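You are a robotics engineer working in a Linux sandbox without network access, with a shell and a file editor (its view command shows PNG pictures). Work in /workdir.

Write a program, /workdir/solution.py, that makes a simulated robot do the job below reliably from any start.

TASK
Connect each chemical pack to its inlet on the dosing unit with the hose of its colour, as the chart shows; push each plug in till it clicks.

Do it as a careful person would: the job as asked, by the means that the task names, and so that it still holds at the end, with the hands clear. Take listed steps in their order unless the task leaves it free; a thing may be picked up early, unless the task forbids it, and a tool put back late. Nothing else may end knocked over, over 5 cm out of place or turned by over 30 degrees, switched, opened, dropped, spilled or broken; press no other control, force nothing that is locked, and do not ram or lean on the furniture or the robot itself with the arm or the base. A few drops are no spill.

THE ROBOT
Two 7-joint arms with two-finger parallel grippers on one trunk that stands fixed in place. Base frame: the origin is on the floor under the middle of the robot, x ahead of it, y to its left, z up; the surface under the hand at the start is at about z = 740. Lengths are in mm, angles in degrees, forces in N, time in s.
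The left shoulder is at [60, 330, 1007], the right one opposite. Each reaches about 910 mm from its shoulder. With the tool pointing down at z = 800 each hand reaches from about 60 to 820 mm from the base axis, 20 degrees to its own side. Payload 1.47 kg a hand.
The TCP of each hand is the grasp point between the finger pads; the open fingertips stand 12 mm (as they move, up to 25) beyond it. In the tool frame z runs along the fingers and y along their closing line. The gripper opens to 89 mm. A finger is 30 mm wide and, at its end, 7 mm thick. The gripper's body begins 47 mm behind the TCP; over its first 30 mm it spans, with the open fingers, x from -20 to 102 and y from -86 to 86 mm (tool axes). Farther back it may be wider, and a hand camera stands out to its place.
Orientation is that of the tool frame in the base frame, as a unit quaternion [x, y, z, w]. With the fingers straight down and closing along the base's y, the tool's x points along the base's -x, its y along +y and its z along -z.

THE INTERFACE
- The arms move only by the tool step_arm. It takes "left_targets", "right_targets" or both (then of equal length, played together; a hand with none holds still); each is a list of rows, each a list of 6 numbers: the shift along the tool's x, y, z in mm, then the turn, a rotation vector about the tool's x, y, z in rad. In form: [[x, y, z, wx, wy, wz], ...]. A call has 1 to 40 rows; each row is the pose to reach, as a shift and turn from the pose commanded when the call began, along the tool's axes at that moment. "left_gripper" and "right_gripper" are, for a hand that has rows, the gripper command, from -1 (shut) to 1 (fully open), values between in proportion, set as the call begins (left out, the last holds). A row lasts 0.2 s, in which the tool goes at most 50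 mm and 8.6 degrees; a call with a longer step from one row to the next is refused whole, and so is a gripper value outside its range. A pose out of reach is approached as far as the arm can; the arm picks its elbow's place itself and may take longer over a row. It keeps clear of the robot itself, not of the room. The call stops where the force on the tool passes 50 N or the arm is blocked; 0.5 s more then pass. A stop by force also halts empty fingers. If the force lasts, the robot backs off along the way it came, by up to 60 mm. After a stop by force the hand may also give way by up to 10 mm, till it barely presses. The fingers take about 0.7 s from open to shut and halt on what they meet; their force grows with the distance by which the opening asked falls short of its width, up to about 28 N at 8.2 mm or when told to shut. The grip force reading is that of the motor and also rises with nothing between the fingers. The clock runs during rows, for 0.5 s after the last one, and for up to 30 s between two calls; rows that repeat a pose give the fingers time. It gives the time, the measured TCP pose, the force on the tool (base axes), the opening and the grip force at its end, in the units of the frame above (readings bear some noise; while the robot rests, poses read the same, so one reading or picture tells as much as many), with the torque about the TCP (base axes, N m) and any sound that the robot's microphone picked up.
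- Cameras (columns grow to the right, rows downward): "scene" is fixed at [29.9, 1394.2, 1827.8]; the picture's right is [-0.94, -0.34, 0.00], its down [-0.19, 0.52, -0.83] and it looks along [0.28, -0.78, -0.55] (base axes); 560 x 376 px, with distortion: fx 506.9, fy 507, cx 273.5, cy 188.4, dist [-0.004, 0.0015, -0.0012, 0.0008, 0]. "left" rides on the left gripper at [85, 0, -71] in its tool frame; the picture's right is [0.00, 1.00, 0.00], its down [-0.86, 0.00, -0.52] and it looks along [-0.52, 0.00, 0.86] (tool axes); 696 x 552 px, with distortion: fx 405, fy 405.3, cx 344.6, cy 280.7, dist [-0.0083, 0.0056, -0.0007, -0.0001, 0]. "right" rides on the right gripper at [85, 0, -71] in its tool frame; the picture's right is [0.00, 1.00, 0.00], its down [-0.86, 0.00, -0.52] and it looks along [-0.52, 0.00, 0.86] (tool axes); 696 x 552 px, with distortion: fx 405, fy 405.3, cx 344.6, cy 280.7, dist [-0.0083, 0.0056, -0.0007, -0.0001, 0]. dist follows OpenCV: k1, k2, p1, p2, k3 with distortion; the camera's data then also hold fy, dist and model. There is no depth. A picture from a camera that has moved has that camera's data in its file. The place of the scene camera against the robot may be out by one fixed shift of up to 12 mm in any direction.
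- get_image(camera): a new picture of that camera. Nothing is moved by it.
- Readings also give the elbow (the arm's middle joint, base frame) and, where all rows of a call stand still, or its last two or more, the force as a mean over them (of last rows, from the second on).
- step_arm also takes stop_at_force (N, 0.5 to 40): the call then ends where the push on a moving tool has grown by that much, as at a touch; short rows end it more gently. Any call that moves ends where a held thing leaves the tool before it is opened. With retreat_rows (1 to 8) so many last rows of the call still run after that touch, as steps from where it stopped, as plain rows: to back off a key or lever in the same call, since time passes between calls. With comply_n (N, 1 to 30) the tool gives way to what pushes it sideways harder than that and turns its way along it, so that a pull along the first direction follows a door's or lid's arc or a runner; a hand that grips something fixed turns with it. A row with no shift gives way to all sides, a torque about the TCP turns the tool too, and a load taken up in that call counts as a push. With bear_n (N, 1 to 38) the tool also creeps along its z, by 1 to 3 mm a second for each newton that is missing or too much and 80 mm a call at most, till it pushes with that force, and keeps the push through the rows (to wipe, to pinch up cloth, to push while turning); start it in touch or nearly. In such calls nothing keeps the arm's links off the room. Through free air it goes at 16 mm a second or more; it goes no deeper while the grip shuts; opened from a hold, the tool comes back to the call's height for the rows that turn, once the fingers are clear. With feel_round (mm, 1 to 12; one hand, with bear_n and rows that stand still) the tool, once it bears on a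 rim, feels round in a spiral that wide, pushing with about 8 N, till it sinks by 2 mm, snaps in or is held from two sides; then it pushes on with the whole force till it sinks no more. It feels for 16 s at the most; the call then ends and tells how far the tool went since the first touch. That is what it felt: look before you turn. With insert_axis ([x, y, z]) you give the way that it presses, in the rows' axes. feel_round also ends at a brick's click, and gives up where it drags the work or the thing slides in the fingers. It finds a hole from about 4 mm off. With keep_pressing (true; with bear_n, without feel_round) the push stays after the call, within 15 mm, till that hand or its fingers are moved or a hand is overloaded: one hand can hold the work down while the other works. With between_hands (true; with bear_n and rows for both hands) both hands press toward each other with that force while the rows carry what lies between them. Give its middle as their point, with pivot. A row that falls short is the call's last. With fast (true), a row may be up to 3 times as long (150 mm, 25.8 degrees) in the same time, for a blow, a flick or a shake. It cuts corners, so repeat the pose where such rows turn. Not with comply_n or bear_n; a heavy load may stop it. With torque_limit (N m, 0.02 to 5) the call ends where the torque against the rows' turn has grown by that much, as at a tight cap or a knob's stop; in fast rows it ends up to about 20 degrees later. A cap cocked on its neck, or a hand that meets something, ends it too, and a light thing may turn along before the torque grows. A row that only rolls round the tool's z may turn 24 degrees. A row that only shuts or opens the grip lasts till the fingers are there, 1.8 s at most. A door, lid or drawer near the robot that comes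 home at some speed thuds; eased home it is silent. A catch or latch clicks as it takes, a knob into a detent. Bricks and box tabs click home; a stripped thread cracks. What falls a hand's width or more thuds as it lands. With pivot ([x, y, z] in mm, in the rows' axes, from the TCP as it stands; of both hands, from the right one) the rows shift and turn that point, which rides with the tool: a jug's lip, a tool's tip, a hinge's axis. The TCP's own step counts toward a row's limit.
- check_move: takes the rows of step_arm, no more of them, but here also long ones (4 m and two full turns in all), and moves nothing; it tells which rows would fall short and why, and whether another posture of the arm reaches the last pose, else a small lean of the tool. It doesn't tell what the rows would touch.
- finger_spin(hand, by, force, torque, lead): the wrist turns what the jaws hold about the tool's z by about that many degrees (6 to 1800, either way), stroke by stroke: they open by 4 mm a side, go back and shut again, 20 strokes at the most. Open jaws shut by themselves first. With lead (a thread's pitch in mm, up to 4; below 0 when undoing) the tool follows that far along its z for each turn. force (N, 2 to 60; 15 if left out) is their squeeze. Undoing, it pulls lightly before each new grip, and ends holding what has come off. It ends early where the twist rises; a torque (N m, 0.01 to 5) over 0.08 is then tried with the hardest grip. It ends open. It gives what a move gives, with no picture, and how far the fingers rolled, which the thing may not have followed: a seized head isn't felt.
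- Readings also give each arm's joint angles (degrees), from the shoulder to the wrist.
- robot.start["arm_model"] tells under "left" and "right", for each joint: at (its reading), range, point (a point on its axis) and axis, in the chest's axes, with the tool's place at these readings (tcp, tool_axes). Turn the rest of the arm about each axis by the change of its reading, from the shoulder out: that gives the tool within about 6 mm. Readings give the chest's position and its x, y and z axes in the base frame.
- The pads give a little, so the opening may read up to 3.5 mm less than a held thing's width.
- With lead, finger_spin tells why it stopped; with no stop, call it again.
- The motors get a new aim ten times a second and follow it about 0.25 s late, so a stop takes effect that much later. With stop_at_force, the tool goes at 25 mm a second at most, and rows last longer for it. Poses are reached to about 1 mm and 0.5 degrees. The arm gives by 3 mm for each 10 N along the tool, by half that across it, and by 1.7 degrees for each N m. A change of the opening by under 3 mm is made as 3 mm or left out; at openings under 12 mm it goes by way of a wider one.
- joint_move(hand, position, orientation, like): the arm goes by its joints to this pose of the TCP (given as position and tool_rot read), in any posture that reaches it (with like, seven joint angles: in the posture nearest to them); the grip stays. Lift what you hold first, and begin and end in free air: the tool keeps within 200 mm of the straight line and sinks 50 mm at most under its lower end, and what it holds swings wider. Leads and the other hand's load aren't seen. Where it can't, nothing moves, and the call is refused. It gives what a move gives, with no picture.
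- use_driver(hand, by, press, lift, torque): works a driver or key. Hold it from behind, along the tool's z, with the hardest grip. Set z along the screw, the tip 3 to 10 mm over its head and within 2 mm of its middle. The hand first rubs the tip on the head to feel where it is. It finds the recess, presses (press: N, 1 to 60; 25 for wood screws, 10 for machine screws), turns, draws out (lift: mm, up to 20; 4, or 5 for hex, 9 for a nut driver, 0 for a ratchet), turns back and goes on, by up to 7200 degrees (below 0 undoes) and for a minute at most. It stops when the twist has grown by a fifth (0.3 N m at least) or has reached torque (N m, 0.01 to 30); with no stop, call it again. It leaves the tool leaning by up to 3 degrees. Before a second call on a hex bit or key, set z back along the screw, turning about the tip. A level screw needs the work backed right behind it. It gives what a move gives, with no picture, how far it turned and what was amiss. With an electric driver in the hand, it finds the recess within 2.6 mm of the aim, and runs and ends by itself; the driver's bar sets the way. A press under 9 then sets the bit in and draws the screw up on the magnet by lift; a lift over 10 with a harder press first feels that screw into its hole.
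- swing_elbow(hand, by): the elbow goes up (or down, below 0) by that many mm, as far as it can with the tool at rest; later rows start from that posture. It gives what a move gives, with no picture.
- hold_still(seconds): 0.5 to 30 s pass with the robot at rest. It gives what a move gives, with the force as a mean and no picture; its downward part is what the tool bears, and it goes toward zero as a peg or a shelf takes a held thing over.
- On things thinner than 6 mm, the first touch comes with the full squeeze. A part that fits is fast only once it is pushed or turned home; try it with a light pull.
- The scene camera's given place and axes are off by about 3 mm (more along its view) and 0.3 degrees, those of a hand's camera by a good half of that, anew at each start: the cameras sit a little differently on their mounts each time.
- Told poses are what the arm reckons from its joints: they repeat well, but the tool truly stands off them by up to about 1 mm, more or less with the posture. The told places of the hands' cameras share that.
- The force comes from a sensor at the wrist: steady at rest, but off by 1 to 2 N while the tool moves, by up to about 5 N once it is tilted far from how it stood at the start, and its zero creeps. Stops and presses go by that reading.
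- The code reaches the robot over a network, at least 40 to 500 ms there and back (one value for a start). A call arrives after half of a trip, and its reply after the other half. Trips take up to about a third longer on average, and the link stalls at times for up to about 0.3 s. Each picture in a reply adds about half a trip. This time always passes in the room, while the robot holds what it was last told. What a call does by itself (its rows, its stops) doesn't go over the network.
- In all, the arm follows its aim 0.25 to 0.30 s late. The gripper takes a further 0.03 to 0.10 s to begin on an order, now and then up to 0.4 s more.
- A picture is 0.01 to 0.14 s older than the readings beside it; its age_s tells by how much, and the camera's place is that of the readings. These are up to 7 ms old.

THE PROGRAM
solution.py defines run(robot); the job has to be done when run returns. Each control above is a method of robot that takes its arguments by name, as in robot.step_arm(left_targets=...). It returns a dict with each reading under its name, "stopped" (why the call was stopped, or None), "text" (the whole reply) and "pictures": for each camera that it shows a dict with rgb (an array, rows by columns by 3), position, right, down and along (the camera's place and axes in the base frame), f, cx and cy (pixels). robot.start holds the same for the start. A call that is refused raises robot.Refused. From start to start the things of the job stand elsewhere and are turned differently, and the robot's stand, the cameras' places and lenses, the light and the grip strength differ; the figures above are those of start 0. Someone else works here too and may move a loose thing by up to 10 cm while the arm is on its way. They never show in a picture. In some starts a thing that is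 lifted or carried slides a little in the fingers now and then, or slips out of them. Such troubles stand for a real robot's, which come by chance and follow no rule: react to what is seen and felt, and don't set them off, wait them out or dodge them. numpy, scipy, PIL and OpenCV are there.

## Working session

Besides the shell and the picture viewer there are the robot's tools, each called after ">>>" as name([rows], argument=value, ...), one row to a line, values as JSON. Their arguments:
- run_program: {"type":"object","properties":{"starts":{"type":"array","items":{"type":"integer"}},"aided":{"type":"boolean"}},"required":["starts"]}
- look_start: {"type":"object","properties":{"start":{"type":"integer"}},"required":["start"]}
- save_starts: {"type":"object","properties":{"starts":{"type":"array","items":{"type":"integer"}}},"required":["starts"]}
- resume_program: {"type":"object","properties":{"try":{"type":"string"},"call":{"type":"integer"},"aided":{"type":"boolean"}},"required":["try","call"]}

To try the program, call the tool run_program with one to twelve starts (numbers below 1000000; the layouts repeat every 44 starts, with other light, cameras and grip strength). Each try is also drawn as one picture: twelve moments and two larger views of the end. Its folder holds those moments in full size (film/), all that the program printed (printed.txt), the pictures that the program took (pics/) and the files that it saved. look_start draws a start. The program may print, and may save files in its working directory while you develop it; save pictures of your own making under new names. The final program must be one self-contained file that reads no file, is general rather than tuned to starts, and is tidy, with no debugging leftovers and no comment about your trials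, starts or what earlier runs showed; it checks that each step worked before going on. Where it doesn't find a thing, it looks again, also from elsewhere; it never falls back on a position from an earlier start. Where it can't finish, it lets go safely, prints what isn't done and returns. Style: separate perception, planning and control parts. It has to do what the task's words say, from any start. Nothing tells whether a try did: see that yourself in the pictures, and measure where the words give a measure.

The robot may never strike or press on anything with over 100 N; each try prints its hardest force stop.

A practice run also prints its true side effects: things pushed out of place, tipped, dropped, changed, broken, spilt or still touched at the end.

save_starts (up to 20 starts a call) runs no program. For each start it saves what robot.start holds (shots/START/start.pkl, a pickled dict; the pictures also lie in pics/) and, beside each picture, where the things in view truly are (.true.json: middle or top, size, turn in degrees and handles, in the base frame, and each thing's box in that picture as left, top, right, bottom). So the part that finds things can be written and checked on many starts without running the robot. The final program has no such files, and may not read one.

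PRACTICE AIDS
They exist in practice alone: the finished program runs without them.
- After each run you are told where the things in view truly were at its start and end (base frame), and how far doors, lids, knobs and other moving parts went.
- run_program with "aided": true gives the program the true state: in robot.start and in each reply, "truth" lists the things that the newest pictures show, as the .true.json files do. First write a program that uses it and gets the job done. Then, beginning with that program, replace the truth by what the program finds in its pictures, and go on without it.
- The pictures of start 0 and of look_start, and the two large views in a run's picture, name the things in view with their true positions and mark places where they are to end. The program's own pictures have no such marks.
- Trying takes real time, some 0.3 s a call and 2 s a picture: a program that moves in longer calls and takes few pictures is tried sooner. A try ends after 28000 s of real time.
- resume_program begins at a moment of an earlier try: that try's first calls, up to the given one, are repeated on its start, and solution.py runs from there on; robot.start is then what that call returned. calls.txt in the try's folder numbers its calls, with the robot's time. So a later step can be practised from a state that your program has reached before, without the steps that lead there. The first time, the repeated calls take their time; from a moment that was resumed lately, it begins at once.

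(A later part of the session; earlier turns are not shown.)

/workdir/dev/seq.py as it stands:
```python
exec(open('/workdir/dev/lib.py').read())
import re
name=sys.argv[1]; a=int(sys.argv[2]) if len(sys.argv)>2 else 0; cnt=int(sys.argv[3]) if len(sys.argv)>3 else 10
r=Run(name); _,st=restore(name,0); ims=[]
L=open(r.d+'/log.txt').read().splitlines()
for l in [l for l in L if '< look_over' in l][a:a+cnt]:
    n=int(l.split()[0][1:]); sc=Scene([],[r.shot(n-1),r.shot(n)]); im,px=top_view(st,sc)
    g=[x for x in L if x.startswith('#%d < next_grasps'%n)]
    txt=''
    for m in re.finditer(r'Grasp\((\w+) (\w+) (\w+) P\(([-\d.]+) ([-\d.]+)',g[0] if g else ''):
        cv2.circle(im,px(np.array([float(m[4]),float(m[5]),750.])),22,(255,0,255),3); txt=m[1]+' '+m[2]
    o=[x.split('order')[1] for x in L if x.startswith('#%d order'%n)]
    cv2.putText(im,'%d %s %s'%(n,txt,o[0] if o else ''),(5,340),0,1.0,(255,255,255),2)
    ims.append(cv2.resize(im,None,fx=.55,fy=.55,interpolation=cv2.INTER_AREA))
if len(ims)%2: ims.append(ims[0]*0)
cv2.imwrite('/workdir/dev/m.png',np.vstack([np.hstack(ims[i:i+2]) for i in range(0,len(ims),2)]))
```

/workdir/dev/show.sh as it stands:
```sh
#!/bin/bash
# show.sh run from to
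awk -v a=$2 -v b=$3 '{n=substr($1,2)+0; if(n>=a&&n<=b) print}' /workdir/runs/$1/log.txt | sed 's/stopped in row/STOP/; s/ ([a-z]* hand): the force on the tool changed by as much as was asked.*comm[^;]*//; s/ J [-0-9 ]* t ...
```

>>> run_program(starts=[13,5,0,7,19,20,22,24,25,26,27,21])

```text
start 13: the program ran to its end; ended at 932 s after 466 calls; force stops 1, the hardest at 50 N; side effects: none; picture: runs/019_start13/film.png
truly, at the start (base frame, mm): red hose middle [434.0, -155.0, 745.0]; red hose plug middle [483.0, 134.0, 749.0], turned -139.0 degrees; red hose plug middle [392.0, -444.0, 749.0], turned 64.0 degrees; blue hose middle [292.0, -102.0, 744.0]; blue hose plug middle [261.0, 189.0, 749.0], turned 177.0 degrees; blue hose plug middle [325.0, -393.0, 749.0], turned 22.0 degrees; green hose middle [445.0, -53.0, 745.0]; green hose plug middle [401.0, 235.0, 749.0], turned -44.0 degrees; green hose plug middle [452.0, -343.0, 749.0], turned -3.0 degrees; yellow hose middle [438.0, 91.0, 744.0]; yellow hose plug middle [477.0, 380.0, 749.0], turned 154.0 degrees; yellow hose plug middle [396.0, -198.0, 749.0], turned 135.0 degrees; detergent pack middle [585.0, 165.0, 825.0], turned -90.0 degrees; sanitiser pack middle [585.0, -245.0, 825.0], turned -90.0 degrees; descaler pack middle [585.0, 275.0, 825.0], turned -90.0 degrees; rinse aid pack middle [585.0, -355.0, 825.0], turned -90.0 degrees
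truly, at the end (base frame, mm): red hose middle [355.0, 52.0, 766.0]; red hose plug middle [500.0, 165.0, 790.0], turned -90.0 degrees; red hose plug middle [499.0, -70.0, 790.0], turned -90.0 degrees; blue hose middle [357.0, -239.0, 764.0]; blue hose plug middle [499.0, -130.0, 790.0], turned 132.0 degrees; blue hose plug middle [500.0, -354.0, 790.0], turned -78.0 degrees; green hose middle [366.0, -97.0, 766.0]; green hose plug middle [499.0, 50.0, 790.0], turned 91.0 degrees; green hose plug middle [500.0, -244.0, 790.0], turned 91.0 degrees; yellow hose middle [362.0, 131.0, 765.0]; yellow hose plug middle [499.0, 275.0, 790.0], turned -14.0 degrees; yellow hose plug middle [499.0, -10.0, 790.0], turned 28.0 degrees; sanitiser pack middle [586.0, -245.0, 825.0], turned -90.0 degrees; rinse aid pack middle [586.0, -355.0, 825.0], turned -90.0 degrees; detergent pack middle [586.0, 165.0, 825.0], turned -90.0 degrees; descaler pack middle [586.0, 275.0, 825.0], turned -90.0 degrees
Trying anew: the red hose cannot be pinched there
Trying anew: the fingers came down on something
All four hoses are connected; all eight plugs clicked.
calls 466 real 1125 s

start 5: the program ran to its end; ended at 786 s after 395 calls; force stops 0; side effects: none; picture: runs/019_start5/film.png
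truly, at the start (base frame, mm): red hose middle [368.0, -62.0, 746.0]; red hose plug middle [412.0, 224.0, 749.0], turned 166.0 degrees; red hose plug middle [366.0, -354.0, 749.0], turned -1.0 degrees; blue hose middle [273.0, 45.0, 744.0]; blue hose plug middle [256.0, 338.0, 749.0], turned 155.0 degrees; blue hose plug middle [292.0, -247.0, 749.0], turned 41.0 degrees; green hose middle [430.0, 82.0, 744.0]; green hose plug middle [440.0, 375.0, 749.0], turned 121.0 degrees; green hose plug middle [420.0, -211.0, 749.0], turned 62.0 degrees; yellow hose middle [326.0, 32.0, 744.0]; yellow hose plug middle [375.0, 307.0, 749.0], turned 4.0 degrees; yellow hose plug middle [175.0, -192.0, 696.0], turned 134.0 degrees; sanitiser pack middle [585.0, -195.0, 825.0], turned -90.0 degrees; detergent pack middle [585.0, 215.0, 825.0], turned -90.0 degrees; rinse aid pack middle [585.0, -305.0, 825.0], turned -90.0 degrees; descaler pack middle [585.0, 325.0, 825.0], turned -90.0 degrees
truly, at the end (base frame, mm): red hose middle [363.0, 126.0, 764.0]; red hose plug middle [500.0, 215.0, 790.0], turned -6.0 degrees; red hose plug middle [499.0, -20.0, 790.0], turned -144.0 degrees; blue hose middle [357.0, -191.0, 764.0]; blue hose plug middle [499.0, -80.0, 790.0], turned -111.0 degrees; blue hose plug middle [500.0, -305.0, 790.0], turned -76.0 degrees; green hose middle [366.0, -48.0, 761.0]; green hose plug middle [499.0, 100.0, 790.0], turned 61.0 degrees; green hose plug middle [500.0, -195.0, 790.0], turned -178.0 degrees; yellow hose middle [361.0, 172.0, 768.0]; yellow hose plug middle [500.0, 325.0, 790.0], turned -90.0 degrees; yellow hose plug middle [499.0, 40.0, 790.0], turned -89.0 degrees; sanitiser pack middle [586.0, -195.0, 825.0], turned -90.0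 degrees; rinse aid pack middle [586.0, -305.0, 825.0], turned -90.0 degrees; detergent pack middle [586.0, 215.0, 825.0], turned -90.0 degrees; descaler pack middle [586.0, 325.0, 825.0], turned -90.0 degrees
All four hoses are connected; all eight plugs clicked.
calls 395 real 995 s

start 0: the program ran to its end; ended at 832 s after 427 calls; force stops 0; side effects: none; picture: runs/019_start0/film.png
truly, at the start (base frame, mm): red hose middle [497.0, -98.0, 745.0]; red hose plug middle [570.0, 178.0, 749.0], turned -115.0 degrees; red hose plug middle [514.0, -385.0, 749.0], turned -175.0 degrees; blue hose middle [412.0, -32.0, 744.0]; blue hose plug middle [376.0, 259.0, 749.0], turned 178.0 degrees; blue hose plug middle [450.0, -322.0, 749.0], turned 23.0 degrees; green hose middle [562.0, -14.0, 744.0]; green hose plug middle [537.0, 277.0, 749.0], turned 174.0 degrees; green hose plug middle [563.0, -306.0, 749.0], turned 40.0 degrees; yellow hose middle [520.0, 131.0, 745.0]; yellow hose plug middle [488.0, 422.0, 749.0], turned 122.0 degrees; yellow hose plug middle [584.0, -153.0, 749.0], turned -75.0 degrees
truly, at the end (base frame, mm): red hose middle [457.0, 102.0, 762.0]; red hose plug middle [600.0, 215.0, 790.0], turned 116.0 degrees; red hose plug middle [599.0, -20.0, 790.0], turned -105.0 degrees; blue hose middle [457.0, -189.0, 765.0]; blue hose plug middle [599.0, -80.0, 790.0], turned 176.0 degrees; blue hose plug middle [600.0, -305.0, 790.0], turned -130.0 degrees; green hose middle [465.0, -45.0, 763.0]; green hose plug middle [599.0, 100.0, 790.0], turned 10.0 degrees; green hose plug middle [600.0, -195.0, 790.0], turned -129.0 degrees; yellow hose middle [461.0, 178.0, 768.0]; yellow hose plug middle [600.0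, 325.0, 790.0], turned 112.0 degrees; yellow hose plug middle [599.0, 40.0, 790.0], turned -64.0 degrees; sanitiser pack middle [686.0, -195.0, 825.0], turned -90.0 degrees; rinse aid pack middle [686.0, -305.0, 825.0], turned -90.0 degrees; detergent pack middle [686.0, 215.0, 825.0], turned -90.0 degrees
Trying anew: the left arm fell short
All four hoses are connected; all eight plugs clicked.
calls 427 real 1075 s

start 7: the program ran to its end; ended at 519 s after 312 calls; force stops 0; side effects: none; picture: runs/019_start7/film.png
truly, at the start (base frame, mm): red hose middle [434.0, -179.0, 744.0]; red hose plug middle [380.0, 109.0, 749.0], turned 14.0 degrees; red hose plug middle [489.0, -466.0, 749.0], turned 59.0 degrees; blue hose middle [363.0, 66.0, 744.0]; blue hose plug middle [372.0, 359.0, 749.0], turned 170.0 degrees; blue hose plug middle [356.0, -227.0, 749.0], turned 14.0 degrees; green hose middle [496.0, 19.0, 744.0]; green hose plug middle [473.0, 311.0, 749.0], turned 175.0 degrees; green hose plug middle [521.0, -273.0, 749.0], turned 16.0 degrees; yellow hose middle [418.0, -120.0, 746.0]; yellow hose plug middle [449.0, 170.0, 749.0], turned 172.0 degrees; yellow hose plug middle [372.0, -409.0, 749.0], turned 129.0 degrees
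truly, at the end (base frame, mm): red hose middle [407.0, 51.0, 762.0]; red hose plug middle [550.0, 165.0, 790.0], turned -143.0 degrees; red hose plug middle [549.0, -70.0, 790.0], turned -152.0 degrees; blue hose middle [407.0, -238.0, 765.0]; blue hose plug middle [549.0, -130.0, 790.0], turned 136.0 degrees; blue hose plug middle [550.0, -355.0, 790.0], turned 97.0 degrees; green hose middle [415.0, -94.0, 763.0]; green hose plug middle [549.0, 50.0, 790.0], turned -14.0 degrees; green hose plug middle [550.0, -245.0, 790.0], turned 132.0 degrees; yellow hose middle [411.0, 129.0, 767.0]; yellow hose plug middle [550.0, 275.0, 790.0], turned 111.0 degrees; yellow hose plug middle [549.0, -10.0, 790.0], turned -23.0 degrees; sanitiser pack middle [636.0, -245.0, 825.0], turned -90.0 degrees; rinse aid pack middle [636.0, -355.0, 825.0], turned -90.0 degrees; detergent pack middle [636.0, 165.0, 825.0], turned -90.0 degrees; descaler pack middle [636.0, 275.0, 825.0], turned -90.0 degrees
All four hoses are connected; all eight plugs clicked.
calls 312 real 759 s

start 19: the program ran to its end; ended at 643 s after 343 calls; force stops 0; side effects: none; picture: runs/019_start19/film.png
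truly, at the start (base frame, mm): red hose middle [336.0, -53.0, 744.0]; red hose plug middle [309.0, 238.0, 749.0], turned 100.0 degrees; red hose plug middle [363.0, -345.0, 749.0], turned 27.0 degrees; blue hose middle [277.0, 20.0, 744.0]; blue hose plug middle [269.0, 313.0, 749.0], turned 172.0 degrees; blue hose plug middle [287.0, -273.0, 749.0], turned 18.0 degrees; green hose middle [400.0, -47.0, 744.0]; green hose plug middle [402.0, 246.0, 749.0], turned 170.0 degrees; green hose plug middle [400.0, -340.0, 749.0], turned 12.0 degrees; yellow hose middle [454.0, 112.0, 744.0]; yellow hose plug middle [459.0, 405.0, 749.0], turned 169.0 degrees; yellow hose plug middle [449.0, -181.0, 749.0], turned 27.0 degrees; sanitiser pack middle [585.0, -195.0, 825.0], turned -90.0 degrees; detergent pack middle [585.0, 215.0, 825.0], turned -90.0 degrees; rinse aid pack middle [585.0, -305.0, 825.0], turned -90.0 degrees
truly, at the end (base frame, mm): red hose middle [357.0, 102.0, 763.0]; red hose plug middle [500.0, 215.0, 790.0], turned -105.0 degrees; red hose plug middle [499.0, -20.0, 790.0], turned -134.0 degrees; blue hose middle [356.0, -191.0, 763.0]; blue hose plug middle [499.0, -80.0, 790.0], turned -42.0 degrees; blue hose plug middle [499.0, -305.0, 790.0], turned 103.0 degrees; green hose middle [364.0, -47.0, 766.0]; green hose plug middle [499.0, 100.0, 790.0], turned -1.0 degrees; green hose plug middle [500.0, -195.0, 790.0], turned 143.0 degrees; yellow hose middle [361.0, 177.0, 768.0]; yellow hose plug middle [500.0, 324.0, 790.0], turned 6.0 degrees; yellow hose plug middle [499.0, 40.0, 790.0], turned -50.0 degrees; sanitiser pack middle [586.0, -195.0, 825.0], turned -90.0 degrees; rinse aid pack middle [586.0, -305.0, 825.0], turned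 -90.0 degrees; detergent pack middle [586.0, 215.0, 825.0], turned -90.0 degrees; descaler pack middle [586.0, 325.0, 825.0], turned -90.0 degrees
All four hoses are connected; all eight plugs clicked.
calls 343 real 847 s

start 20: the program ran to its end; ended at 869 s after 400 calls; force stops 0; side effects: none; picture: runs/019_start20/film.png
truly, at the start (base frame, mm): red hose middle [451.0, 93.0, 745.0]; red hose plug middle [425.0, 384.0, 749.0], turned 152.0 degrees; red hose plug middle [463.0, -198.0, 749.0], turned 1.0 degrees; blue hose middle [290.0, 92.0, 744.0]; blue hose plug middle [284.0, 385.0, 749.0], turned 172.0 degrees; blue hose plug middle [298.0, -201.0, 749.0], turned 17.0 degrees; green hose middle [389.0, -33.0, 746.0]; green hose plug middle [333.0, 254.0, 749.0], turned 47.0 degrees; green hose plug middle [428.0, -323.0, 749.0], turned 155.0 degrees; yellow hose middle [420.0, 58.0, 744.0]; yellow hose plug middle [480.0, 343.0, 749.0], turned 128.0 degrees; yellow hose plug middle [386.0, -229.0, 749.0], turned 164.0 degrees; detergent pack middle [585.0, 215.0, 825.0], turned -90.0 degrees; descaler pack middle [585.0, 325.0, 825.0], turned -90.0 degrees; sanitiser pack middle [585.0, -195.0, 825.0], turned -90.0 degrees
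truly, at the end (base frame, mm): red hose middle [358.0, 109.0, 764.0]; red hose plug middle [500.0, 215.0, 790.0], turned 89.0 degrees; red hose plug middle [499.0, -20.0, 790.0], turned 90.0 degrees; blue hose middle [357.0, -191.0, 763.0]; blue hose plug middle [499.0, -80.0, 790.0], turned -76.0 degrees; blue hose plug middle [499.0, -305.0, 790.0], turned -176.0 degrees; green hose middle [381.0, -12.0, 767.0]; green hose plug middle [499.0, 100.0, 790.0], turned -28.0 degrees; green hose plug middle [500.0, -195.0, 790.0], turned -144.0 degrees; yellow hose middle [379.0, 143.0, 770.0]; yellow hose plug middle [500.0, 325.0, 790.0], turned -90.0 degrees; yellow hose plug middle [499.0, 40.0, 790.0], turned -90.0 degrees; sanitiser pack middle [586.0, -195.0, 825.0], turned -90.0 degrees; rinse aid pack middle [586.0, -305.0, 825.0], turned -90.0 degrees; detergent pack middle [586.0, 215.0, 825.0], turned -90.0 degrees; descaler pack middle [586.0, 325.0, 825.0], turned -90.0 degrees
Trying anew: the red plug has slid too far in the fingers
All four hoses are connected; all eight plugs clicked.
calls 400 real 1106 s

start 22: the program ran to its end; ended at 631 s after 328 calls; force stops 0; side effects: none; picture: runs/019_start22/film.png
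truly, at the start (base frame, mm): red hose middle [413.0, -126.0, 744.0]; red hose plug middle [380.0, 165.0, 749.0], turned -80.0 degrees; red hose plug middle [443.0, -418.0, 749.0], turned 102.0 degrees; blue hose middle [383.0, 112.0, 744.0]; blue hose plug middle [423.0, 403.0, 749.0], turned 99.0 degrees; blue hose plug middle [345.0, -178.0, 749.0], turned 72.0 degrees; green hose middle [496.0, 53.0, 744.0]; green hose plug middle [504.0, 346.0, 749.0], turned 169.0 degrees; green hose plug middle [489.0, -240.0, 749.0], turned 10.0 degrees; yellow hose middle [455.0, -3.0, 744.0]; yellow hose plug middle [463.0, 290.0, 749.0], turned 168.0 degrees; yellow hose plug middle [447.0, -296.0, 749.0], turned 24.0 degrees; detergent pack middle [635.0, 215.0, 825.0], turned -90.0 degrees; descaler pack middle [635.0, 325.0, 825.0], turned -90.0 degrees
truly, at the end (base frame, mm): red hose middle [407.0, 103.0, 763.0]; red hose plug middle [550.0, 215.0, 790.0], turned -94.0 degrees; red hose plug middle [549.0, -20.0, 790.0], turned -88.0 degrees; blue hose middle [407.0, -188.0, 764.0]; blue hose plug middle [549.0, -80.0, 790.0], turned -169.0 degrees; blue hose plug middle [550.0, -305.0, 790.0], turned 149.0 degrees; green hose middle [415.0, -45.0, 763.0]; green hose plug middle [549.0, 100.0, 790.0], turned 1.0 degrees; green hose plug middle [550.0, -195.0, 790.0], turned -132.0 degrees; yellow hose middle [411.0, 179.0, 767.0]; yellow hose plug middle [550.0, 325.0, 790.0], turned 150.0 degrees; yellow hose plug middle [549.0, 40.0, 790.0], turned -76.0 degrees; sanitiser pack middle [636.0, -195.0, 825.0], turned -90.0 degrees; rinse aid pack middle [636.0, -305.0, 825.0], turned -90.0 degrees; detergent pack middle [636.0, 215.0, 825.0], turned -90.0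 degrees; descaler pack middle [636.0, 325.0, 825.0], turned -90.0 degrees
All four hoses are connected; all eight plugs clicked.
calls 328 real 793 s

start 24: the program ran to its end; ended at 524 s after 323 calls; force stops 0; side effects: none; picture: runs/019_start24/film.png
truly, at the start (base frame, mm): red hose middle [402.0, -87.0, 744.0]; red hose plug middle [397.0, 206.0, 749.0], turned 89.0 degrees; red hose plug middle [405.0, -380.0, 749.0], turned 6.0 degrees; blue hose middle [358.0, 1.0, 744.0]; blue hose plug middle [385.0, 293.0, 749.0], turned 143.0 degrees; blue hose plug middle [331.0, -290.0, 749.0], turned 47.0 degrees; green hose middle [452.0, 31.0, 747.0]; green hose plug middle [482.0, 319.0, 749.0], turned -1.0 degrees; green hose plug middle [354.0, -242.0, 749.0], turned 154.0 degrees; yellow hose middle [450.0, 8.0, 744.0]; yellow hose plug middle [429.0, 300.0, 749.0], turned 135.0 degrees; yellow hose plug middle [451.0, -285.0, 749.0], turned 39.0 degrees; detergent pack middle [635.0, 165.0, 825.0], turned -90.0 degrees; descaler pack middle [635.0, 275.0, 825.0], turned -90.0 degrees
truly, at the end (base frame, mm): red hose middle [406.0, 55.0, 763.0]; red hose plug middle [550.0, 165.0, 790.0], turned -18.0 degrees; red hose plug middle [549.0, -70.0, 790.0], turned -140.0 degrees; blue hose middle [407.0, -241.0, 764.0]; blue hose plug middle [549.0, -130.0, 790.0], turned -88.0 degrees; blue hose plug middle [550.0, -355.0, 790.0], turned -43.0 degrees; green hose middle [412.0, -95.0, 764.0]; green hose plug middle [549.0, 50.0, 790.0], turned -90.0 degrees; green hose plug middle [550.0, -245.0, 790.0], turned -90.0 degrees; yellow hose middle [412.0, 128.0, 767.0]; yellow hose plug middle [549.0, -10.0, 790.0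], turned -109.0 degrees; sanitiser pack middle [636.0, -245.0, 825.0], turned -90.0 degrees; rinse aid pack middle [636.0, -355.0, 825.0], turned -90.0 degrees; detergent pack middle [636.0, 165.0, 825.0], turned -90.0 degrees; descaler pack middle [636.0, 275.0, 825.0], turned -90.0 degrees
All four hoses are connected; all eight plugs clicked.
calls 323 real 737 s

start 25: the program ran to its end; ended at 629 s after 371 calls; force stops 0; side effects: none; picture: runs/019_start25/film.png
truly, at the start (base frame, mm): red hose middle [310.0, -60.0, 744.0]; red hose plug middle [294.0, 232.0, 749.0], turned 98.0 degrees; red hose plug middle [326.0, -353.0, 749.0], turned 25.0 degrees; blue hose middle [284.0, 60.0, 744.0]; blue hose plug middle [280.0, 353.0, 749.0], turned 172.0 degrees; blue hose plug middle [289.0, -233.0, 749.0], turned 16.0 degrees; green hose middle [450.0, 32.0, 744.0]; green hose plug middle [418.0, 323.0, 749.0], turned 177.0 degrees; green hose plug middle [483.0, -259.0, 749.0], turned 18.0 degrees; yellow hose middle [397.0, 124.0, 744.0]; yellow hose plug middle [408.0, 416.0, 749.0], turned 168.0 degrees; yellow hose plug middle [386.0, -169.0, 749.0], turned 26.0 degrees; detergent pack middle [585.0, 215.0, 825.0], turned -90.0 degrees; sanitiser pack middle [585.0, -195.0, 825.0], turned -90.0 degrees; descaler pack middle [585.0, 325.0, 825.0], turned -90.0 degrees; rinse aid pack middle [585.0, -305.0, 825.0], turned -90.0 degrees
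truly, at the end (base frame, mm): red hose middle [356.0, 103.0, 762.0]; red hose plug middle [499.0, 215.0, 790.0], turned -77.0 degrees; red hose plug middle [499.0, -20.0, 790.0], turned -116.0 degrees; blue hose middle [357.0, -191.0, 764.0]; blue hose plug middle [499.0, -80.0, 790.0], turned -143.0 degrees; blue hose plug middle [500.0, -305.0, 790.0], turned -147.0 degrees; green hose middle [365.0, -45.0, 764.0]; green hose plug middle [499.0, 100.0, 790.0], turned -64.0 degrees; green hose plug middle [500.0, -195.0, 790.0], turned -155.0 degrees; yellow hose middle [361.0, 180.0, 767.0]; yellow hose plug middle [500.0, 325.0, 790.0], turned -109.0 degrees; yellow hose plug middle [499.0, 40.0, 790.0], turned -136.0 degrees; sanitiser pack middle [586.0, -195.0, 825.0], turned -90.0 degrees; rinse aid pack middle [586.0, -305.0, 825.0], turned -90.0 degrees; detergent pack middle [586.0, 215.0, 825.0], turned -90.0 degrees; descaler pack middle [586.0, 325.0, 825.0], turned -90.0 degrees
All four hoses are connected; all eight plugs clicked.
calls 371 real 883 s

start 26: the program ran to its end; ended at 1018 s after 550 calls; force stops 0; side effects: none; picture: runs/019_start26/film.png
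truly, at the start (base frame, mm): red hose middle [418.0, -89.0, 744.0]; red hose plug middle [402.0, 203.0, 749.0], turned 98.0 degrees; red hose plug middle [434.0, -382.0, 749.0], turned 54.0 degrees; blue hose middle [499.0, 157.0, 745.0]; blue hose plug middle [485.0, 449.0, 749.0], turned 163.0 degrees; blue hose plug middle [568.0, -124.0, 749.0], turned -32.0 degrees; green hose middle [564.0, -49.0, 744.0]; green hose plug middle [587.0, 243.0, 749.0], turned 145.0 degrees; green hose plug middle [558.0, -341.0, 749.0], turned 30.0 degrees; yellow hose middle [520.0, 34.0, 744.0]; yellow hose plug middle [564.0, 321.0, 749.0], turned 167.0 degrees; yellow hose plug middle [440.0, -247.0, 749.0], turned -14.0 degrees
truly, at the end (base frame, mm): red hose middle [455.0, 98.0, 767.0]; red hose plug middle [600.0, 215.0, 790.0], turned -90.0 degrees; red hose plug middle [599.0, -20.0, 790.0], turned -90.0 degrees; blue hose middle [460.0, -192.0, 762.0]; blue hose plug middle [599.0, -80.0, 790.0], turned -100.0 degrees; blue hose plug middle [600.0, -305.0, 790.0], turned 126.0 degrees; green hose middle [464.0, -47.0, 769.0]; green hose plug middle [599.0, 100.0, 790.0], turned 90.0 degrees; green hose plug middle [600.0, -195.0, 790.0], turned 90.0 degrees; yellow hose middle [462.0, 174.0, 767.0]; yellow hose plug middle [598.0, 40.0, 790.0], turned -20.0 degrees; sanitiser pack middle [686.0, -195.0, 825.0], turned -90.0 degrees; rinse aid pack middle [686.0, -305.0, 825.0], turned -90.0 degrees; detergent pack middle [686.0, 215.0, 825.0], turned -90.0 degrees
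Trying anew: the fingers came down on something
Trying anew: the fingers came down on something
Trying anew: the fingers came down on something
Trying anew: the fingers came down on something
Trying anew: the fingers came down on something
Trying anew: the green hose cannot be pinched there
Trying anew: the green hose cannot be pinched there
Trying anew: the green hose cannot be pinched there
Trying anew: a move through the air was stopped
All four hoses are connected; all eight plugs clicked.
calls 550 real 1315 s

start 27: the program ran to its end; ended at 756 s after 435 calls; force stops 0; side effects: none; picture: runs/019_start27/film.png
truly, at the start (base frame, mm): red hose middle [382.0, -107.0, 744.0]; red hose plug middle [346.0, 183.0, 749.0], turned 102.0 degrees; red hose plug middle [419.0, -398.0, 749.0], turned 29.0 degrees; blue hose middle [291.0, -69.0, 744.0]; blue hose plug middle [282.0, 224.0, 749.0], turned 172.0 degrees; blue hose plug middle [301.0, -361.0, 749.0], turned 18.0 degrees; green hose middle [428.0, -12.0, 744.0]; green hose plug middle [439.0, 281.0, 749.0], turned 169.0 degrees; green hose plug middle [419.0, -305.0, 749.0], turned 9.0 degrees; yellow hose middle [472.0, 112.0, 744.0]; yellow hose plug middle [483.0, 405.0, 749.0], turned 168.0 degrees; yellow hose plug middle [461.0, -181.0, 749.0], turned 26.0 degrees; sanitiser pack middle [585.0, -195.0, 825.0], turned -90.0 degrees; detergent pack middle [585.0, 215.0, 825.0], turned -90.0 degrees; rinse aid pack middle [585.0, -305.0, 825.0], turned -90.0 degrees
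truly, at the end (base frame, mm): red hose middle [355.0, 100.0, 765.0]; red hose plug middle [499.0, 215.0, 790.0], turned -89.0 degrees; red hose plug middle [499.0, -20.0, 790.0], turned -89.0 degrees; blue hose middle [357.0, -190.0, 764.0]; blue hose plug middle [499.0, -80.0, 790.0], turned 77.0 degrees; blue hose plug middle [500.0, -305.0, 790.0], turned 74.0 degrees; green hose middle [366.0, -52.0, 764.0]; green hose plug middle [499.0, 100.0, 790.0], turned 90.0 degrees; green hose plug middle [500.0, -195.0, 790.0], turned 90.0 degrees; yellow hose middle [362.0, 176.0, 767.0]; yellow hose plug middle [500.0, 325.0, 790.0], turned 54.0 degrees; yellow hose plug middle [499.0, 40.0, 790.0], turned -29.0 degrees; sanitiser pack middle [586.0, -195.0, 825.0], turned -90.0 degrees; rinse aid pack middle [586.0, -305.0, 825.0], turned -90.0 degrees; detergent pack middle [586.0, 215.0, 825.0], turned -90.0 degrees; descaler pack middle [586.0, 325.0, 825.0], turned -90.0 degrees
Trying anew: the green hose cannot be pinched there
Trying anew: the fingers came down on something
All four hoses are connected; all eight plugs clicked.
calls 435 real 984 s

start 21: the program ran to its end; ended at 713 s after 389 calls; force stops 0; side effects: none; picture: runs/019_start21/film.png
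truly, at the start (base frame, mm): red hose middle [424.0, -65.0, 745.0]; red hose plug middle [352.0, 219.0, 749.0], turned 34.0 degrees; red hose plug middle [460.0, -353.0, 749.0], turned 13.0 degrees; blue hose middle [267.0, -65.0, 744.0]; blue hose plug middle [273.0, 229.0, 749.0], turned 169.0 degrees; blue hose plug middle [262.0, -357.0, 749.0], turned 15.0 degrees; green hose middle [488.0, -225.0, 744.0]; green hose plug middle [488.0, 67.0, 749.0], turned 137.0 degrees; green hose plug middle [496.0, -518.0, 749.0], turned 74.0 degrees; yellow hose middle [451.0, 43.0, 744.0]; yellow hose plug middle [442.0, 334.0, 749.0], turned -177.0 degrees; yellow hose plug middle [472.0, -246.0, 750.0], turned 4.0 degrees; detergent pack middle [585.0, 115.0, 825.0], turned -90.0 degrees; descaler pack middle [585.0, 225.0, 825.0], turned -90.0 degrees; sanitiser pack middle [585.0, -295.0, 825.0], turned -90.0 degrees; rinse aid pack middle [585.0, -405.0, 825.0], turned -90.0 degrees
truly, at the end (base frame, mm): red hose middle [356.0, 3.0, 763.0]; red hose plug middle [500.0, 115.0, 790.0], turned 11.0 degrees; red hose plug middle [499.0, -120.0, 790.0], turned 176.0 degrees; blue hose middle [357.0, -291.0, 763.0]; blue hose plug middle [499.0, -180.0, 790.0], turned -37.0 degrees; blue hose plug middle [500.0, -405.0, 790.0], turned 120.0 degrees; green hose middle [365.0, -147.0, 769.0]; green hose plug middle [499.0, 0.0, 790.0], turned 90.0 degrees; green hose plug middle [500.0, -295.0, 790.0], turned 90.0 degrees; yellow hose middle [361.0, 79.0, 767.0]; yellow hose plug middle [500.0, 225.0, 790.0], turned -52.0 degrees; yellow hose plug middle [499.0, -60.0, 790.0], turned -127.0 degrees; sanitiser pack middle [586.0, -295.0, 825.0], turned -90.0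 degrees; rinse aid pack middle [586.0, -405.0, 825.0], turned -90.0 degrees; detergent pack middle [586.0, 115.0, 825.0], turned -90.0 degrees; descaler pack middle [586.0, 225.0, 825.0], turned -90.0 degrees
All four hoses are connected; all eight plugs clicked.
calls 389 real 901 s
```

```bash
cd /workdir && cp -r src dev/src_v6 && grep -n "passed\|50 N\|blocked" runs/019_start13/log.txt | cut -c1-330; grep -h TROUBLE runs/019_start{13,0,20,26,27}/log.txt; python3 dev/seq.py 019_start13 0 14
```

```text
491:#338    . l 2 P(487.3 275.7 811.6|0.2 20.2 -0.3) F [-8.2 0.3 2.5] o17.6 J -118 -4 127 154 0 4 -171 t701/871 stopped in row 2 (left hand): the force on the tool passed its limit at 50 N (the readings are from after the stop); the commanded pose is now the measured one snap
#62 TROUBLE the red hose cannot be pinched there
#105 TROUBLE the fingers came down on something
#200 TROUBLE the left arm fell short
#167 TROUBLE the red plug has slid too far in the fingers
#109 TROUBLE the fingers came down on something
#131 TROUBLE the fingers came down on something
#145 TROUBLE the fingers came down on something
#158 TROUBLE the fingers came down on something
#168 TROUBLE the fingers came down on something
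#254 TROUBLE the green hose cannot be pinched there
#261 TROUBLE the green hose cannot be pinched there
#268 TROUBLE the green hose cannot be pinched there
#449 TROUBLE a move through the air was stopped
#143 TROUBLE the green hose cannot be pinched there
#344 TROUBLE the fingers came down on something
```

View /workdir/dev/m.png

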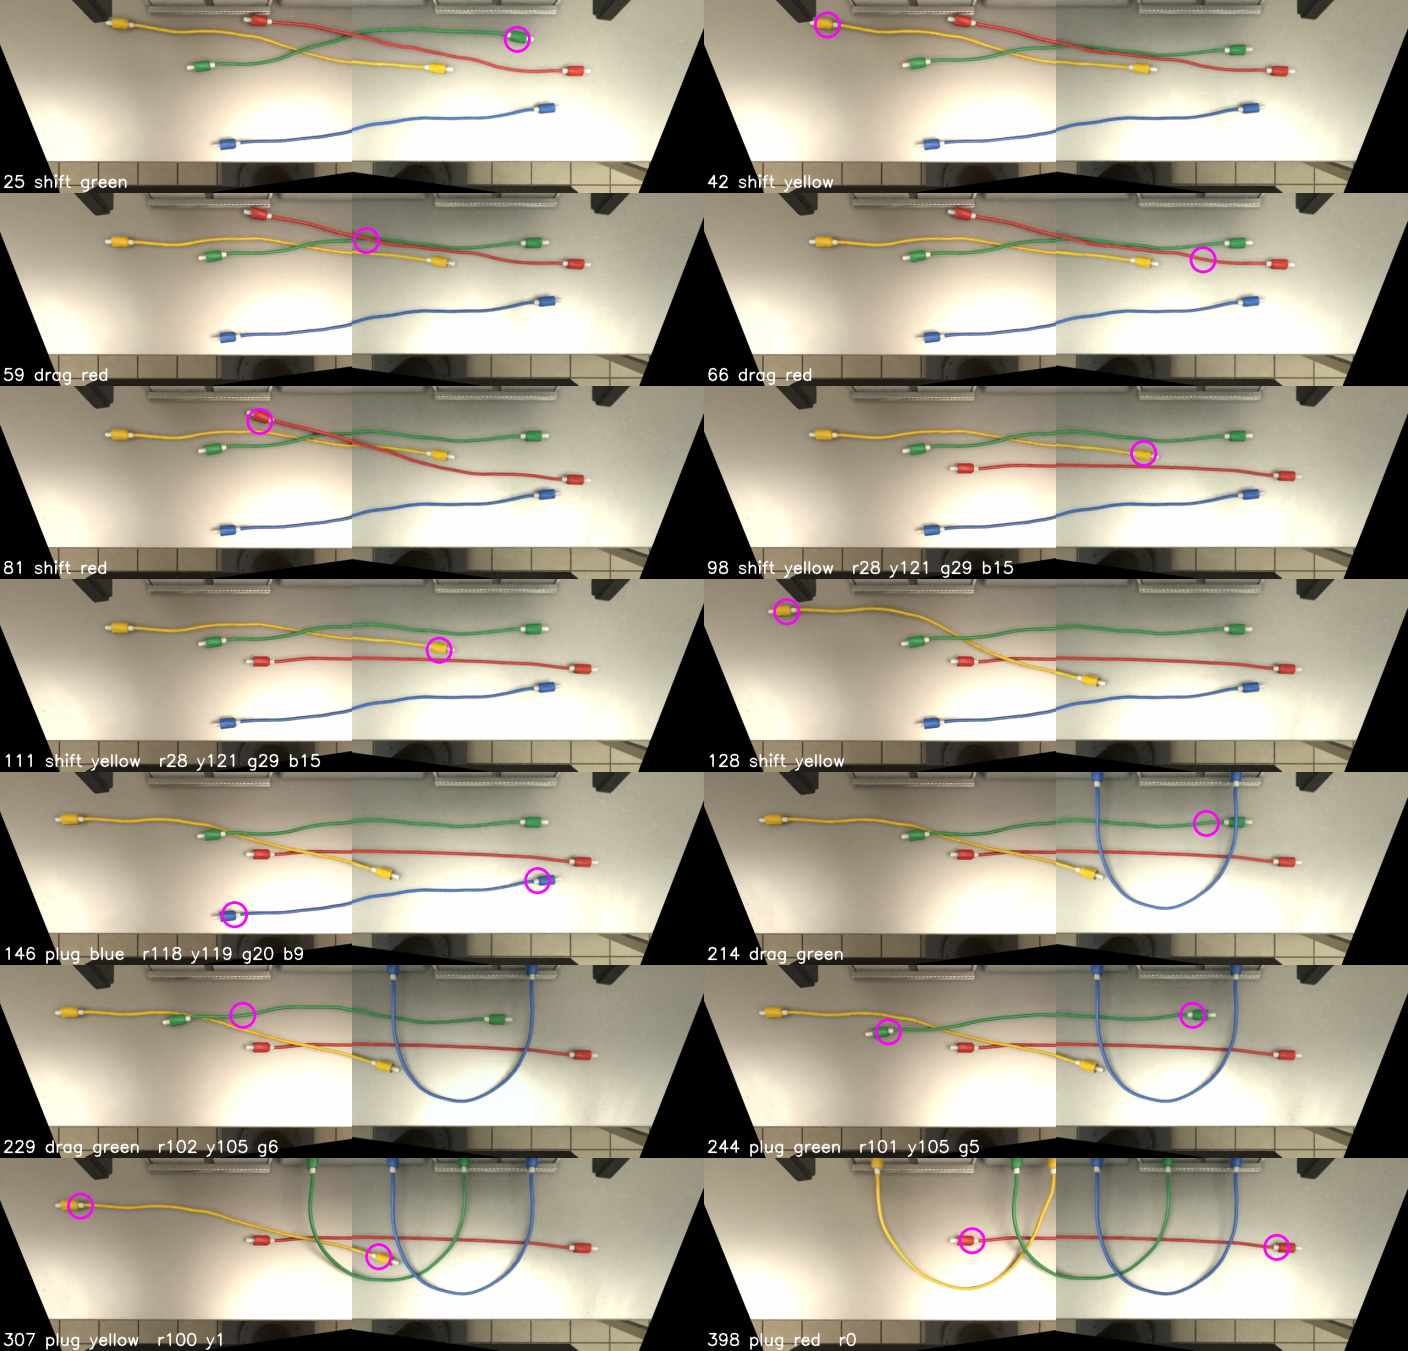

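```bash
cd /workdir && dev/show.sh 019_start13 322 365 175 | cut -c1-175
```

```text
#322    . r 6 P(341.3 -88.5 770.6|-107.1 25.6 -0.1) F [0.1 0.2 0.2] o24.4 t653/785  
#322 < descend 0.00
#323    . r 3 P(341.1 -88.7 770.6|-107.1 25.6 -0.1) F [-0.2 0.2 0.6] o18.0 t654/787  
#323 > connect ()
#324    . l 20 P(343.5 337.2 900.7|19.6 25.8 -0.0) F [0.6 -0.5 -0.1] o17.6 t671/821  
#324    . r 20 P(345.4 -35.6 900.4|-23.1 26.0 -0.1) F [0.2 0.1 0.2] o18.0 t671/821  
#325    . l 6 P(400.0 276.5 850.0|-0.0 25.7 -0.1) F [0.6 -0.3 -0.2] o17.6 t676/831  
#325    . r 6 P(399.8 -9.3 849.8|-0.1 25.8 -0.1) F [0.1 0.3 0.2] o18.0 t676/831  
#326    . l 2 P(409.5 275.4 800.1|-0.1 25.7 -0.2) F [0.4 -0.7 -0.5] o17.6 t679/836  
#326    . r 2 P(409.5 -9.7 800.6|-0.0 25.8 0.0) F [-0.2 0.5 0.3] o17.6 t679/836  
#327    . l 1 P(409.5 275.5 800.1|-0.1 25.7 -0.2) F [0.6 -0.9 -0.3] o17.6 t680/838  
#328 held 328 yellow P(0.1 -0.0 0.2|0.0 0.0 0.0)
#328 hole 328 [0.0 -0.7 0.4]
#329    . r 1 P(409.6 -9.8 799.8|-0.0 25.8 -0.1) F [-0.3 0.5 0.0] o17.6 t681/840  
#330 held 330 yellow P(0.1 -0.0 0.4|0.0 0.5 0.0)
#330 hole 330 [-0.0 0.2 0.8]
#330 > enter (Hold(left yellow-pack@[511.0 275.0 788.6]:empty P(-2.4 -0.0 25.4|-0.0 -25.6 0.0)))
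#331    . l 3 P(466.3 275.1 810.3|0.4 25.7 0.3) F [0.5 -0.5 -0.2] o17.6 t686/847  
#332    . l 7 P(468.2 275.5 809.3|0.4 25.7 0.3) F [-0.4 -0.3 -0.4] o17.6 t688/850 STOP 5
#333    . l 2 P(468.4 276.0 809.8|-0.2 25.2 -0.2) F [-3.6 -1.4 -1.0] o17.6 t689/851  
#334    . l 2 P(468.4 275.6 809.3|0.2 25.2 0.1) F [-10.4 -0.8 3.1] o17.6 t690/853  
#335    . l 2 P(468.5 275.6 809.5|0.2 24.8 0.2) F [-9.7 -1.6 -0.8] o17.6 t692/854  
#336    . l 2 P(469.2 275.8 809.4|0.1 25.5 0.2) F [-16.8 -1.0 5.2] o17.6 t693/856  
#336 < push empty depth -0.60 F [-17.3 -0.5 5.4]
#337    . l 2 P(470.3 275.6 812.4|0.1 26.3 -0.1) F [0.0 -0.7 -0.8] o17.6 t694/857  
#337 > feel_round (left, [1.0 0.0 0.0])
#338    . l 2 P(487.3 275.7 811.6|0.2 20.2 -0.3) F [-8.2 0.3 2.5] o17.6 t701/871 STOP 2 (left hand): the force on the tool passed its limit at 50 N (the readings are from afte
#338 < push empty depth 15.26 F [-8.7 0.8 2.7]
#338 > enter (Hold(right yellow-inlet@[509.7 -9.7 789.5]:empty P(-1.8 0.0 24.6|-0.0 -26.4 0.0)))
#339    . r 3 P(465.3 -9.6 811.2|-0.1 26.3 0.1) F [-0.1 0.2 0.2] o17.6 t704/877  
#340    . r 7 P(472.2 -9.1 811.8|0.1 26.2 -0.1) F [-2.1 0.2 -0.2] o17.6 t706/882 STOP 7
#341    . r 2 P(472.5 -9.3 812.0|0.4 26.0 0.0) F [-5.2 1.1 -0.7] o17.6 t708/883  
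#342    . r 2 P(473.1 -9.1 812.0|0.2 25.9 -0.1) F [-6.8 0.5 0.1] o17.6 t709/884  
#343    . r 2 P(475.8 -9.0 811.7|0.1 26.5 -0.2) F [-4.1 0.6 -2.2] o17.6 t710/886  
#344    . r 2 P(476.3 -9.1 811.9|0.3 26.2 -0.2) F [-7.0 2.2 -3.5] o17.6 t711/888  
#344 < push empty depth 7.12 F [-6.9 2.0 -3.7]
#344 > press_home (Hold(left yellow-pack@[511.0 275.0 788.6]:entered P(-2.4 -0.0 25.4|-0.0 -25.6 0.0)))
#344 < push entered depth 15.26 F [0.1 0.0 -0.2]
#344 > withdraw (Hold(left yellow-pack@[511.0 275.0 788.6]:entered P(-2.4 -0.0 25.4|-0.0 -25.6 0.0)))
#345    . l 16 P(427.1 275.7 811.5|0.1 20.2 -0.2) F [0.3 -0.6 0.0] o17.6 t715/894  pop
#345 HEARD pop
#346    . l 1 P(410.2 275.0 800.4|0.2 25.4 -0.2) F [0.3 -0.6 0.0] o17.6 t717/897  
#347 held 347 yellow P(-0.1 0.0 -0.2|-0.0 -6.0 0.0)
#347 hole 347 [-0.0 0.3 0.0]
#347 > enter (Hold(left yellow-pack@[511.0 275.3 788.6]:empty P(-2.3 0.0 25.6|-0.0 -19.6 0.0)))
#348    . l 3 P(469.6 274.5 811.8|-0.1 19.8 0.2) F [0.4 -0.7 -0.2] o17.6 t721/903  
#349    . l 7 P(475.3 275.1 811.9|0.0 19.8 0.2) F [-1.0 -0.7 1.1] o17.6 t723/907 STOP 7
#350    . l 2 P(475.7 275.3 812.3|0.1 19.2 -0.1) F [-4.9 -0.2 0.2] o17.6 t724/908  
#351    . l 2 P(476.2 275.5 812.2|0.1 19.0 -0.1) F [-6.4 0.0 0.1] o17.6 t726/910  
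#352    . l 2 P(477.4 275.4 812.4|-0.1 19.2 0.1) F [-2.5 -1.1 -5.6] o17.6 t727/911  
#353    . l 2 P(478.6 275.4 812.1|0.1 19.5 0.1) F [-3.2 -0.2 -3.5] o17.6 t728/913  
#354    . l 2 P(479.3 275.5 811.9|0.1 19.5 0.1) F [-5.6 -0.2 -1.3] o17.6 t729/914  
#354 < push empty depth 7.00 F [-6.0 0.5 -1.1]
#355    . l 2 P(479.7 275.6 811.9|-0.0 19.5 -0.2) F [-7.3 -0.9 -2.6] o17.6 t730/915  
#356    . l 2 P(480.6 275.4 812.2|-0.0 19.3 0.0) F [-5.6 -0.4 -6.4] o17.6 t732/917  
#357    . l 2 P(481.1 275.4 812.1|0.1 19.6 -0.0) F [-4.2 -0.1 -5.1] o17.6 t733/918  
#358    . l 2 P(481.1 275.4 811.9|0.1 19.8 -0.0) F [-7.9 -0.2 0.3] o17.6 t734/919  
#359    . l 2 P(482.3 275.6 811.9|-0.0 19.6 0.0) F [-10.4 -0.1 0.3] o17.6 t735/921  
#360    . l 2 P(482.8 275.6 812.1|0.0 19.3 0.1) F [-12.9 -0.4 0.0] o17.6 t736/922  
#361    . l 2 P(482.9 275.7 812.4|-0.1 19.0 0.1) F [-13.9 -1.6 -1.9] o17.6 t738/923  
#362    . l 2 P(486.4 275.5 811.9|-0.1 19.6 0.0) F [-8.3 -0.4 -6.9] o17.6 t739/925  snap
#362 < push clicked depth 14.15 F [-8.7 0.3 -6.7]
#363    . l 2 P(486.2 275.4 811.6|0.1 20.4 -0.1) F [-1.9 0.6 -8.8] o17.6 t740/926  
#364    . l 2 P(486.0 275.4 811.2|0.1 21.0 -0.2) F [-5.8 1.0 0.8] o17.6 t742/928  
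#365    . l 2 P(486.0 275.3 811.1|0.1 21.1 -0.2) F [3.4 1.2 -4.6] o17.6 t743/929  
```

```bash
cd /workdir && for r in runs/01[0-9]_*; do grep -A2 "> feel_round" $r/log.txt | grep -v "^--" | sed "s/ J [-0-9 ]* t/ t/; s/stopped in row/STOP/" | cut -c1-150 | sed "s|^|$(basename $r) |"; done | head -60; cat dev/t10.py; python3 dev/t10.py 019
```

```text
012_start13 #374 > feel_round (right, [1.0 0.0 0.0])
012_start13 #375    . r 2 P(469.2 -9.9 804.1|0.4 45.4 0.2) F [-3.4 0.1 1.6] o18.8 t799/1480 STOP 2 (right hand): it sank and bears again, or is held from two side
012_start13 #375 < push empty depth 7.28 F [-2.2 0.2 1.4]
019_start13 #337 > feel_round (left, [1.0 0.0 0.0])
019_start13 #338    . l 2 P(487.3 275.7 811.6|0.2 20.2 -0.3) F [-8.2 0.3 2.5] o17.6 t701/871 STOP 2 (left hand): the force on the tool passed its limit at 50 N (t
019_start13 #338 < push empty depth 15.26 F [-8.7 0.8 2.7]
import re,glob,sys,numpy as np
rows=[]
for f in sorted(sum((glob.glob('/workdir/runs/%s_*/log.txt'%a) for a in sys.argv[1:]),[])):
    cur={}; act=None
    for l in open(f):
        m=re.search(r'> (enter|press_home) \(Hold\((\w)\w+ (\S+)@',l)
        if m:
            act=m[2]
            if m[1]=='enter': cur[act]=dict(name=m[3],tr=[])
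            continue
        m=re.match(r'#\d+    \. (\w) \d+ P\((\S+) (\S+) (\S+)\|(\S+) (\S+) (\S+)\) F \[(\S+) (\S+) (\S+)\] o(\S+)',l)
        if m and m[1]==act and act in cur:
            c=cur[act]; v=[float(x) for x in m.groups()[1:]]
            if v[-1]>20 or 'snap' in l or v[6]<-30:
                ok='snap' in l; tr=np.array(c['tr']+([] if ok else [v])); 
                if len(tr)>1: rows.append((ok,f.split('/')[3],c['name'],tr[-1,2]-tr[0,2],tr[-1,1]-tr[0,1],tr[-1,6],tr[-1,7],tr[-1,8],tr[-1,0]-tr[0,0]-3,tr[0,0]))
                del cur[act]
            else: c['tr'].append(v)
ok=np.array([r[3:] for r in rows if r[0]])
print(len(ok),'ok: dz,dy,Fx,Fy,Fz,depth'); print(np.round(np.percentile(ok[:,:6],[0,5,25,50,75,95,100],axis=0),1))
for r in rows:
    if not r[0] or r[5]<-24: print(r[0],r[1],r[2],np.round(r[3:],1))
for n in sorted({r[2] for r in rows}): print(n,np.round(np.mean([r[3:9] for r in rows if r[2]==n],axis=0),1))
97 ok: dz,dy,Fx,Fy,Fz,depth
[[ -0.6  -1.5 -24.   -5.   -6.4   1. ]
 [ -0.2  -0.7 -18.6  -3.1  -2.9   8. ]
 [  0.3  -0.3 -17.7  -1.8  -1.9   9.7]
 [  0.7   0.  -17.2   0.2  -1.3  10.5]
 [  1.    0.3 -16.3   1.6  -0.4  11.7]
 [  1.5   1.  -14.2   3.9   0.3  12.7]
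 [  2.1   1.8   0.    5.4   1.   14.7]]
blue-inlet [  0.5  -0.1 -17.5   3.9  -1.2  10.3]
blue-pack [  0.9  -0.1 -16.2  -1.1  -1.7  11. ]
green-inlet [  0.8  -0.  -17.2   1.4  -1.   10.4]
green-pack [  0.6   0.3 -17.4  -0.7  -1.3  11. ]
red-inlet [  0.4   0.1 -17.   -1.8  -1.4   9.9]
red-pack [  0.7  -0.  -16.6   0.7  -1.2  12. ]
yellow-inlet [  0.4   0.3 -17.4  -3.   -1.    9.8]
yellow-pack [  0.8  -0.  -14.9   1.1  -1.3  10.1]
```

```bash
cd /workdir && grep -n "^#19[0-9]\|^#20[0-9]" runs/019_start0/log.txt | grep -v "\. place" | cut -d: -f2- | sed 's/stopped in row/STOP/' | cut -c1-190; python3 dev/seq.py 019_start26 0 22
```

```text
#190    . r 17 P(482.4 -63.0 868.6|-94.8 -12.0 -0.2) F [-0.2 -0.7 1.0] o23.7 J 69 12 -41 125 27 43 -76 t352/426  
#192    . r 8 P(517.0 -24.8 830.4|-94.8 26.3 0.2) F [1.0 -0.3 -0.3] o23.7 J 71 46 -41 85 9 75 -54 t354/431  
#193 fit table (191, 193) Plug(yellow P(515.8 -38.7 747.7|-95.2 -0.3 -2.3) q0.92) delta P(0.6 0.2 -1.3|-0.2 -0.1 -2.3)
#193 < inspect_plug Grasp(plug yellow right P(517.0 -25.5 770.2|-95.2 25.9 0.0) c0.0 b0)
#194    . r 1 P(516.1 -25.5 830.8|-95.3 25.7 -0.1) F [1.2 -0.3 -0.2] o23.7 J 71 46 -41 86 9 75 -54 t356/434  
#195    . r 11 P(516.3 -25.5 778.1|-95.3 25.7 -0.1) F [1.4 -0.4 -0.1] o23.7 J 70 51 -40 87 12 69 -54 t359/437  
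#196    . r 6 P(517.1 -25.8 769.7|-95.3 26.2 0.1) F [0.8 -0.2 -0.6] o23.7 J 70 52 -40 87 12 69 -53 t361/440  
#196 < descend 0.00
#197    . r 3 P(517.0 -25.7 769.6|-95.3 26.2 0.1) F [0.9 -0.1 -0.4] o17.7 J 70 52 -40 87 12 69 -53 t362/441  
#197 > connect ()
#198    . l 20 P(454.3 386.2 894.1|18.4 25.8 0.0) F [-0.4 -0.7 -0.5] o17.7 J 149 22 -152 161 14 15 -177 t378/466  
#198    . r 20 P(450.9 19.3 895.0|-17.3 26.4 0.3) F [-0.8 -0.8 1.3] o17.7 J 90 12 -43 123 -25 39 -95 t378/466  
#199    . l 5 P(504.0 324.9 847.9|0.1 25.9 0.2) F [-0.4 -0.5 -1.0] o17.7 J 173 3 -173 155 -3 2 -176 t383/474  
#199    . r 5 P(500.3 39.3 848.9|-0.0 26.0 0.0) F [-0.9 -0.8 1.2] o17.7 J 75 22 -33 121 -16 22 -120 t383/474  
#200    . l 2 P(510.9 324.7 810.9|-0.4 25.9 0.1) F [-0.1 -0.8 -0.7] o17.7 J 170 -6 -177 152 -35 -4 -152 t386/479  
#200    . r 2 P(510.1 38.4 800.4|0.0 26.0 0.1) F [-0.6 -0.7 0.8] o17.7 J 73 30 -32 120 -12 16 -122 t386/479  
#200 TROUBLE the left arm fell short
#200 > make_safe ()
#200 > bring_back ()
#201    . l 20 P(461.8 508.0 896.5|95.5 26.1 -0.0) F [-0.4 -0.7 0.4] o17.7 J 94 7 -109 135 -27 46 -80 t402/508  
#201    . r 20 P(506.9 -12.2 895.8|-90.5 26.1 0.1) F [0.6 0.1 -0.2] o17.7 J 76 42 -46 83 7 81 -58 t402/508  
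#202    . l 5 P(466.4 520.2 795.1|100.3 26.0 -0.1) F [0.3 -0.4 0.3] o17.7 J 107 -26 -120 131 -65 55 -47 t407/518  
#202    . r 5 P(516.7 -22.9 795.1|-95.5 26.3 0.1) F [1.2 0.1 -0.5] o17.7 J 72 51 -42 86 13 72 -54 t407/518  
#203    . l 4 P(466.4 520.4 778.9|100.3 26.0 -0.1) F [0.0 -0.3 0.2] o17.7 J 109 -29 -123 131 -69 55 -45 t408/521  
#204    . l 6 P(466.4 520.2 771.6|100.3 26.0 -0.1) F [-0.3 0.1 0.5] o17.7 J 110 -30 -124 131 -70 55 -44 t410/524  
#204 < descend 0.00
#205    . l 3 P(466.4 520.5 771.6|100.3 26.0 -0.1) F [-0.2 -0.2 0.5] o27.6 J 110 -30 -124 131 -70 55 -44 t412/527  
#206    . l 6 P(471.2 494.5 825.5|100.3 26.0 -0.1) F [-0.1 -0.3 0.3] o27.6 J 105 -21 -114 131 -58 57 -49 t414/529  
#207    . r 4 P(517.9 -22.5 779.7|-95.5 26.3 0.1) F [0.8 -0.3 -0.4] o17.7 J 71 52 -41 85 13 71 -54 t415/532  
#208    . r 6 P(517.2 -22.7 771.9|-95.4 26.3 0.2) F [1.1 -0.6 -0.2] o17.7 J 72 53 -42 86 14 70 -54 t417/535  
#208 < descend 0.00
#209    . r 3 P(517.1 -22.7 771.8|-95.4 26.3 0.2) F [0.8 -0.5 -0.4] o27.6 J 72 53 -42 86 14 70 -54 t419/536  
```

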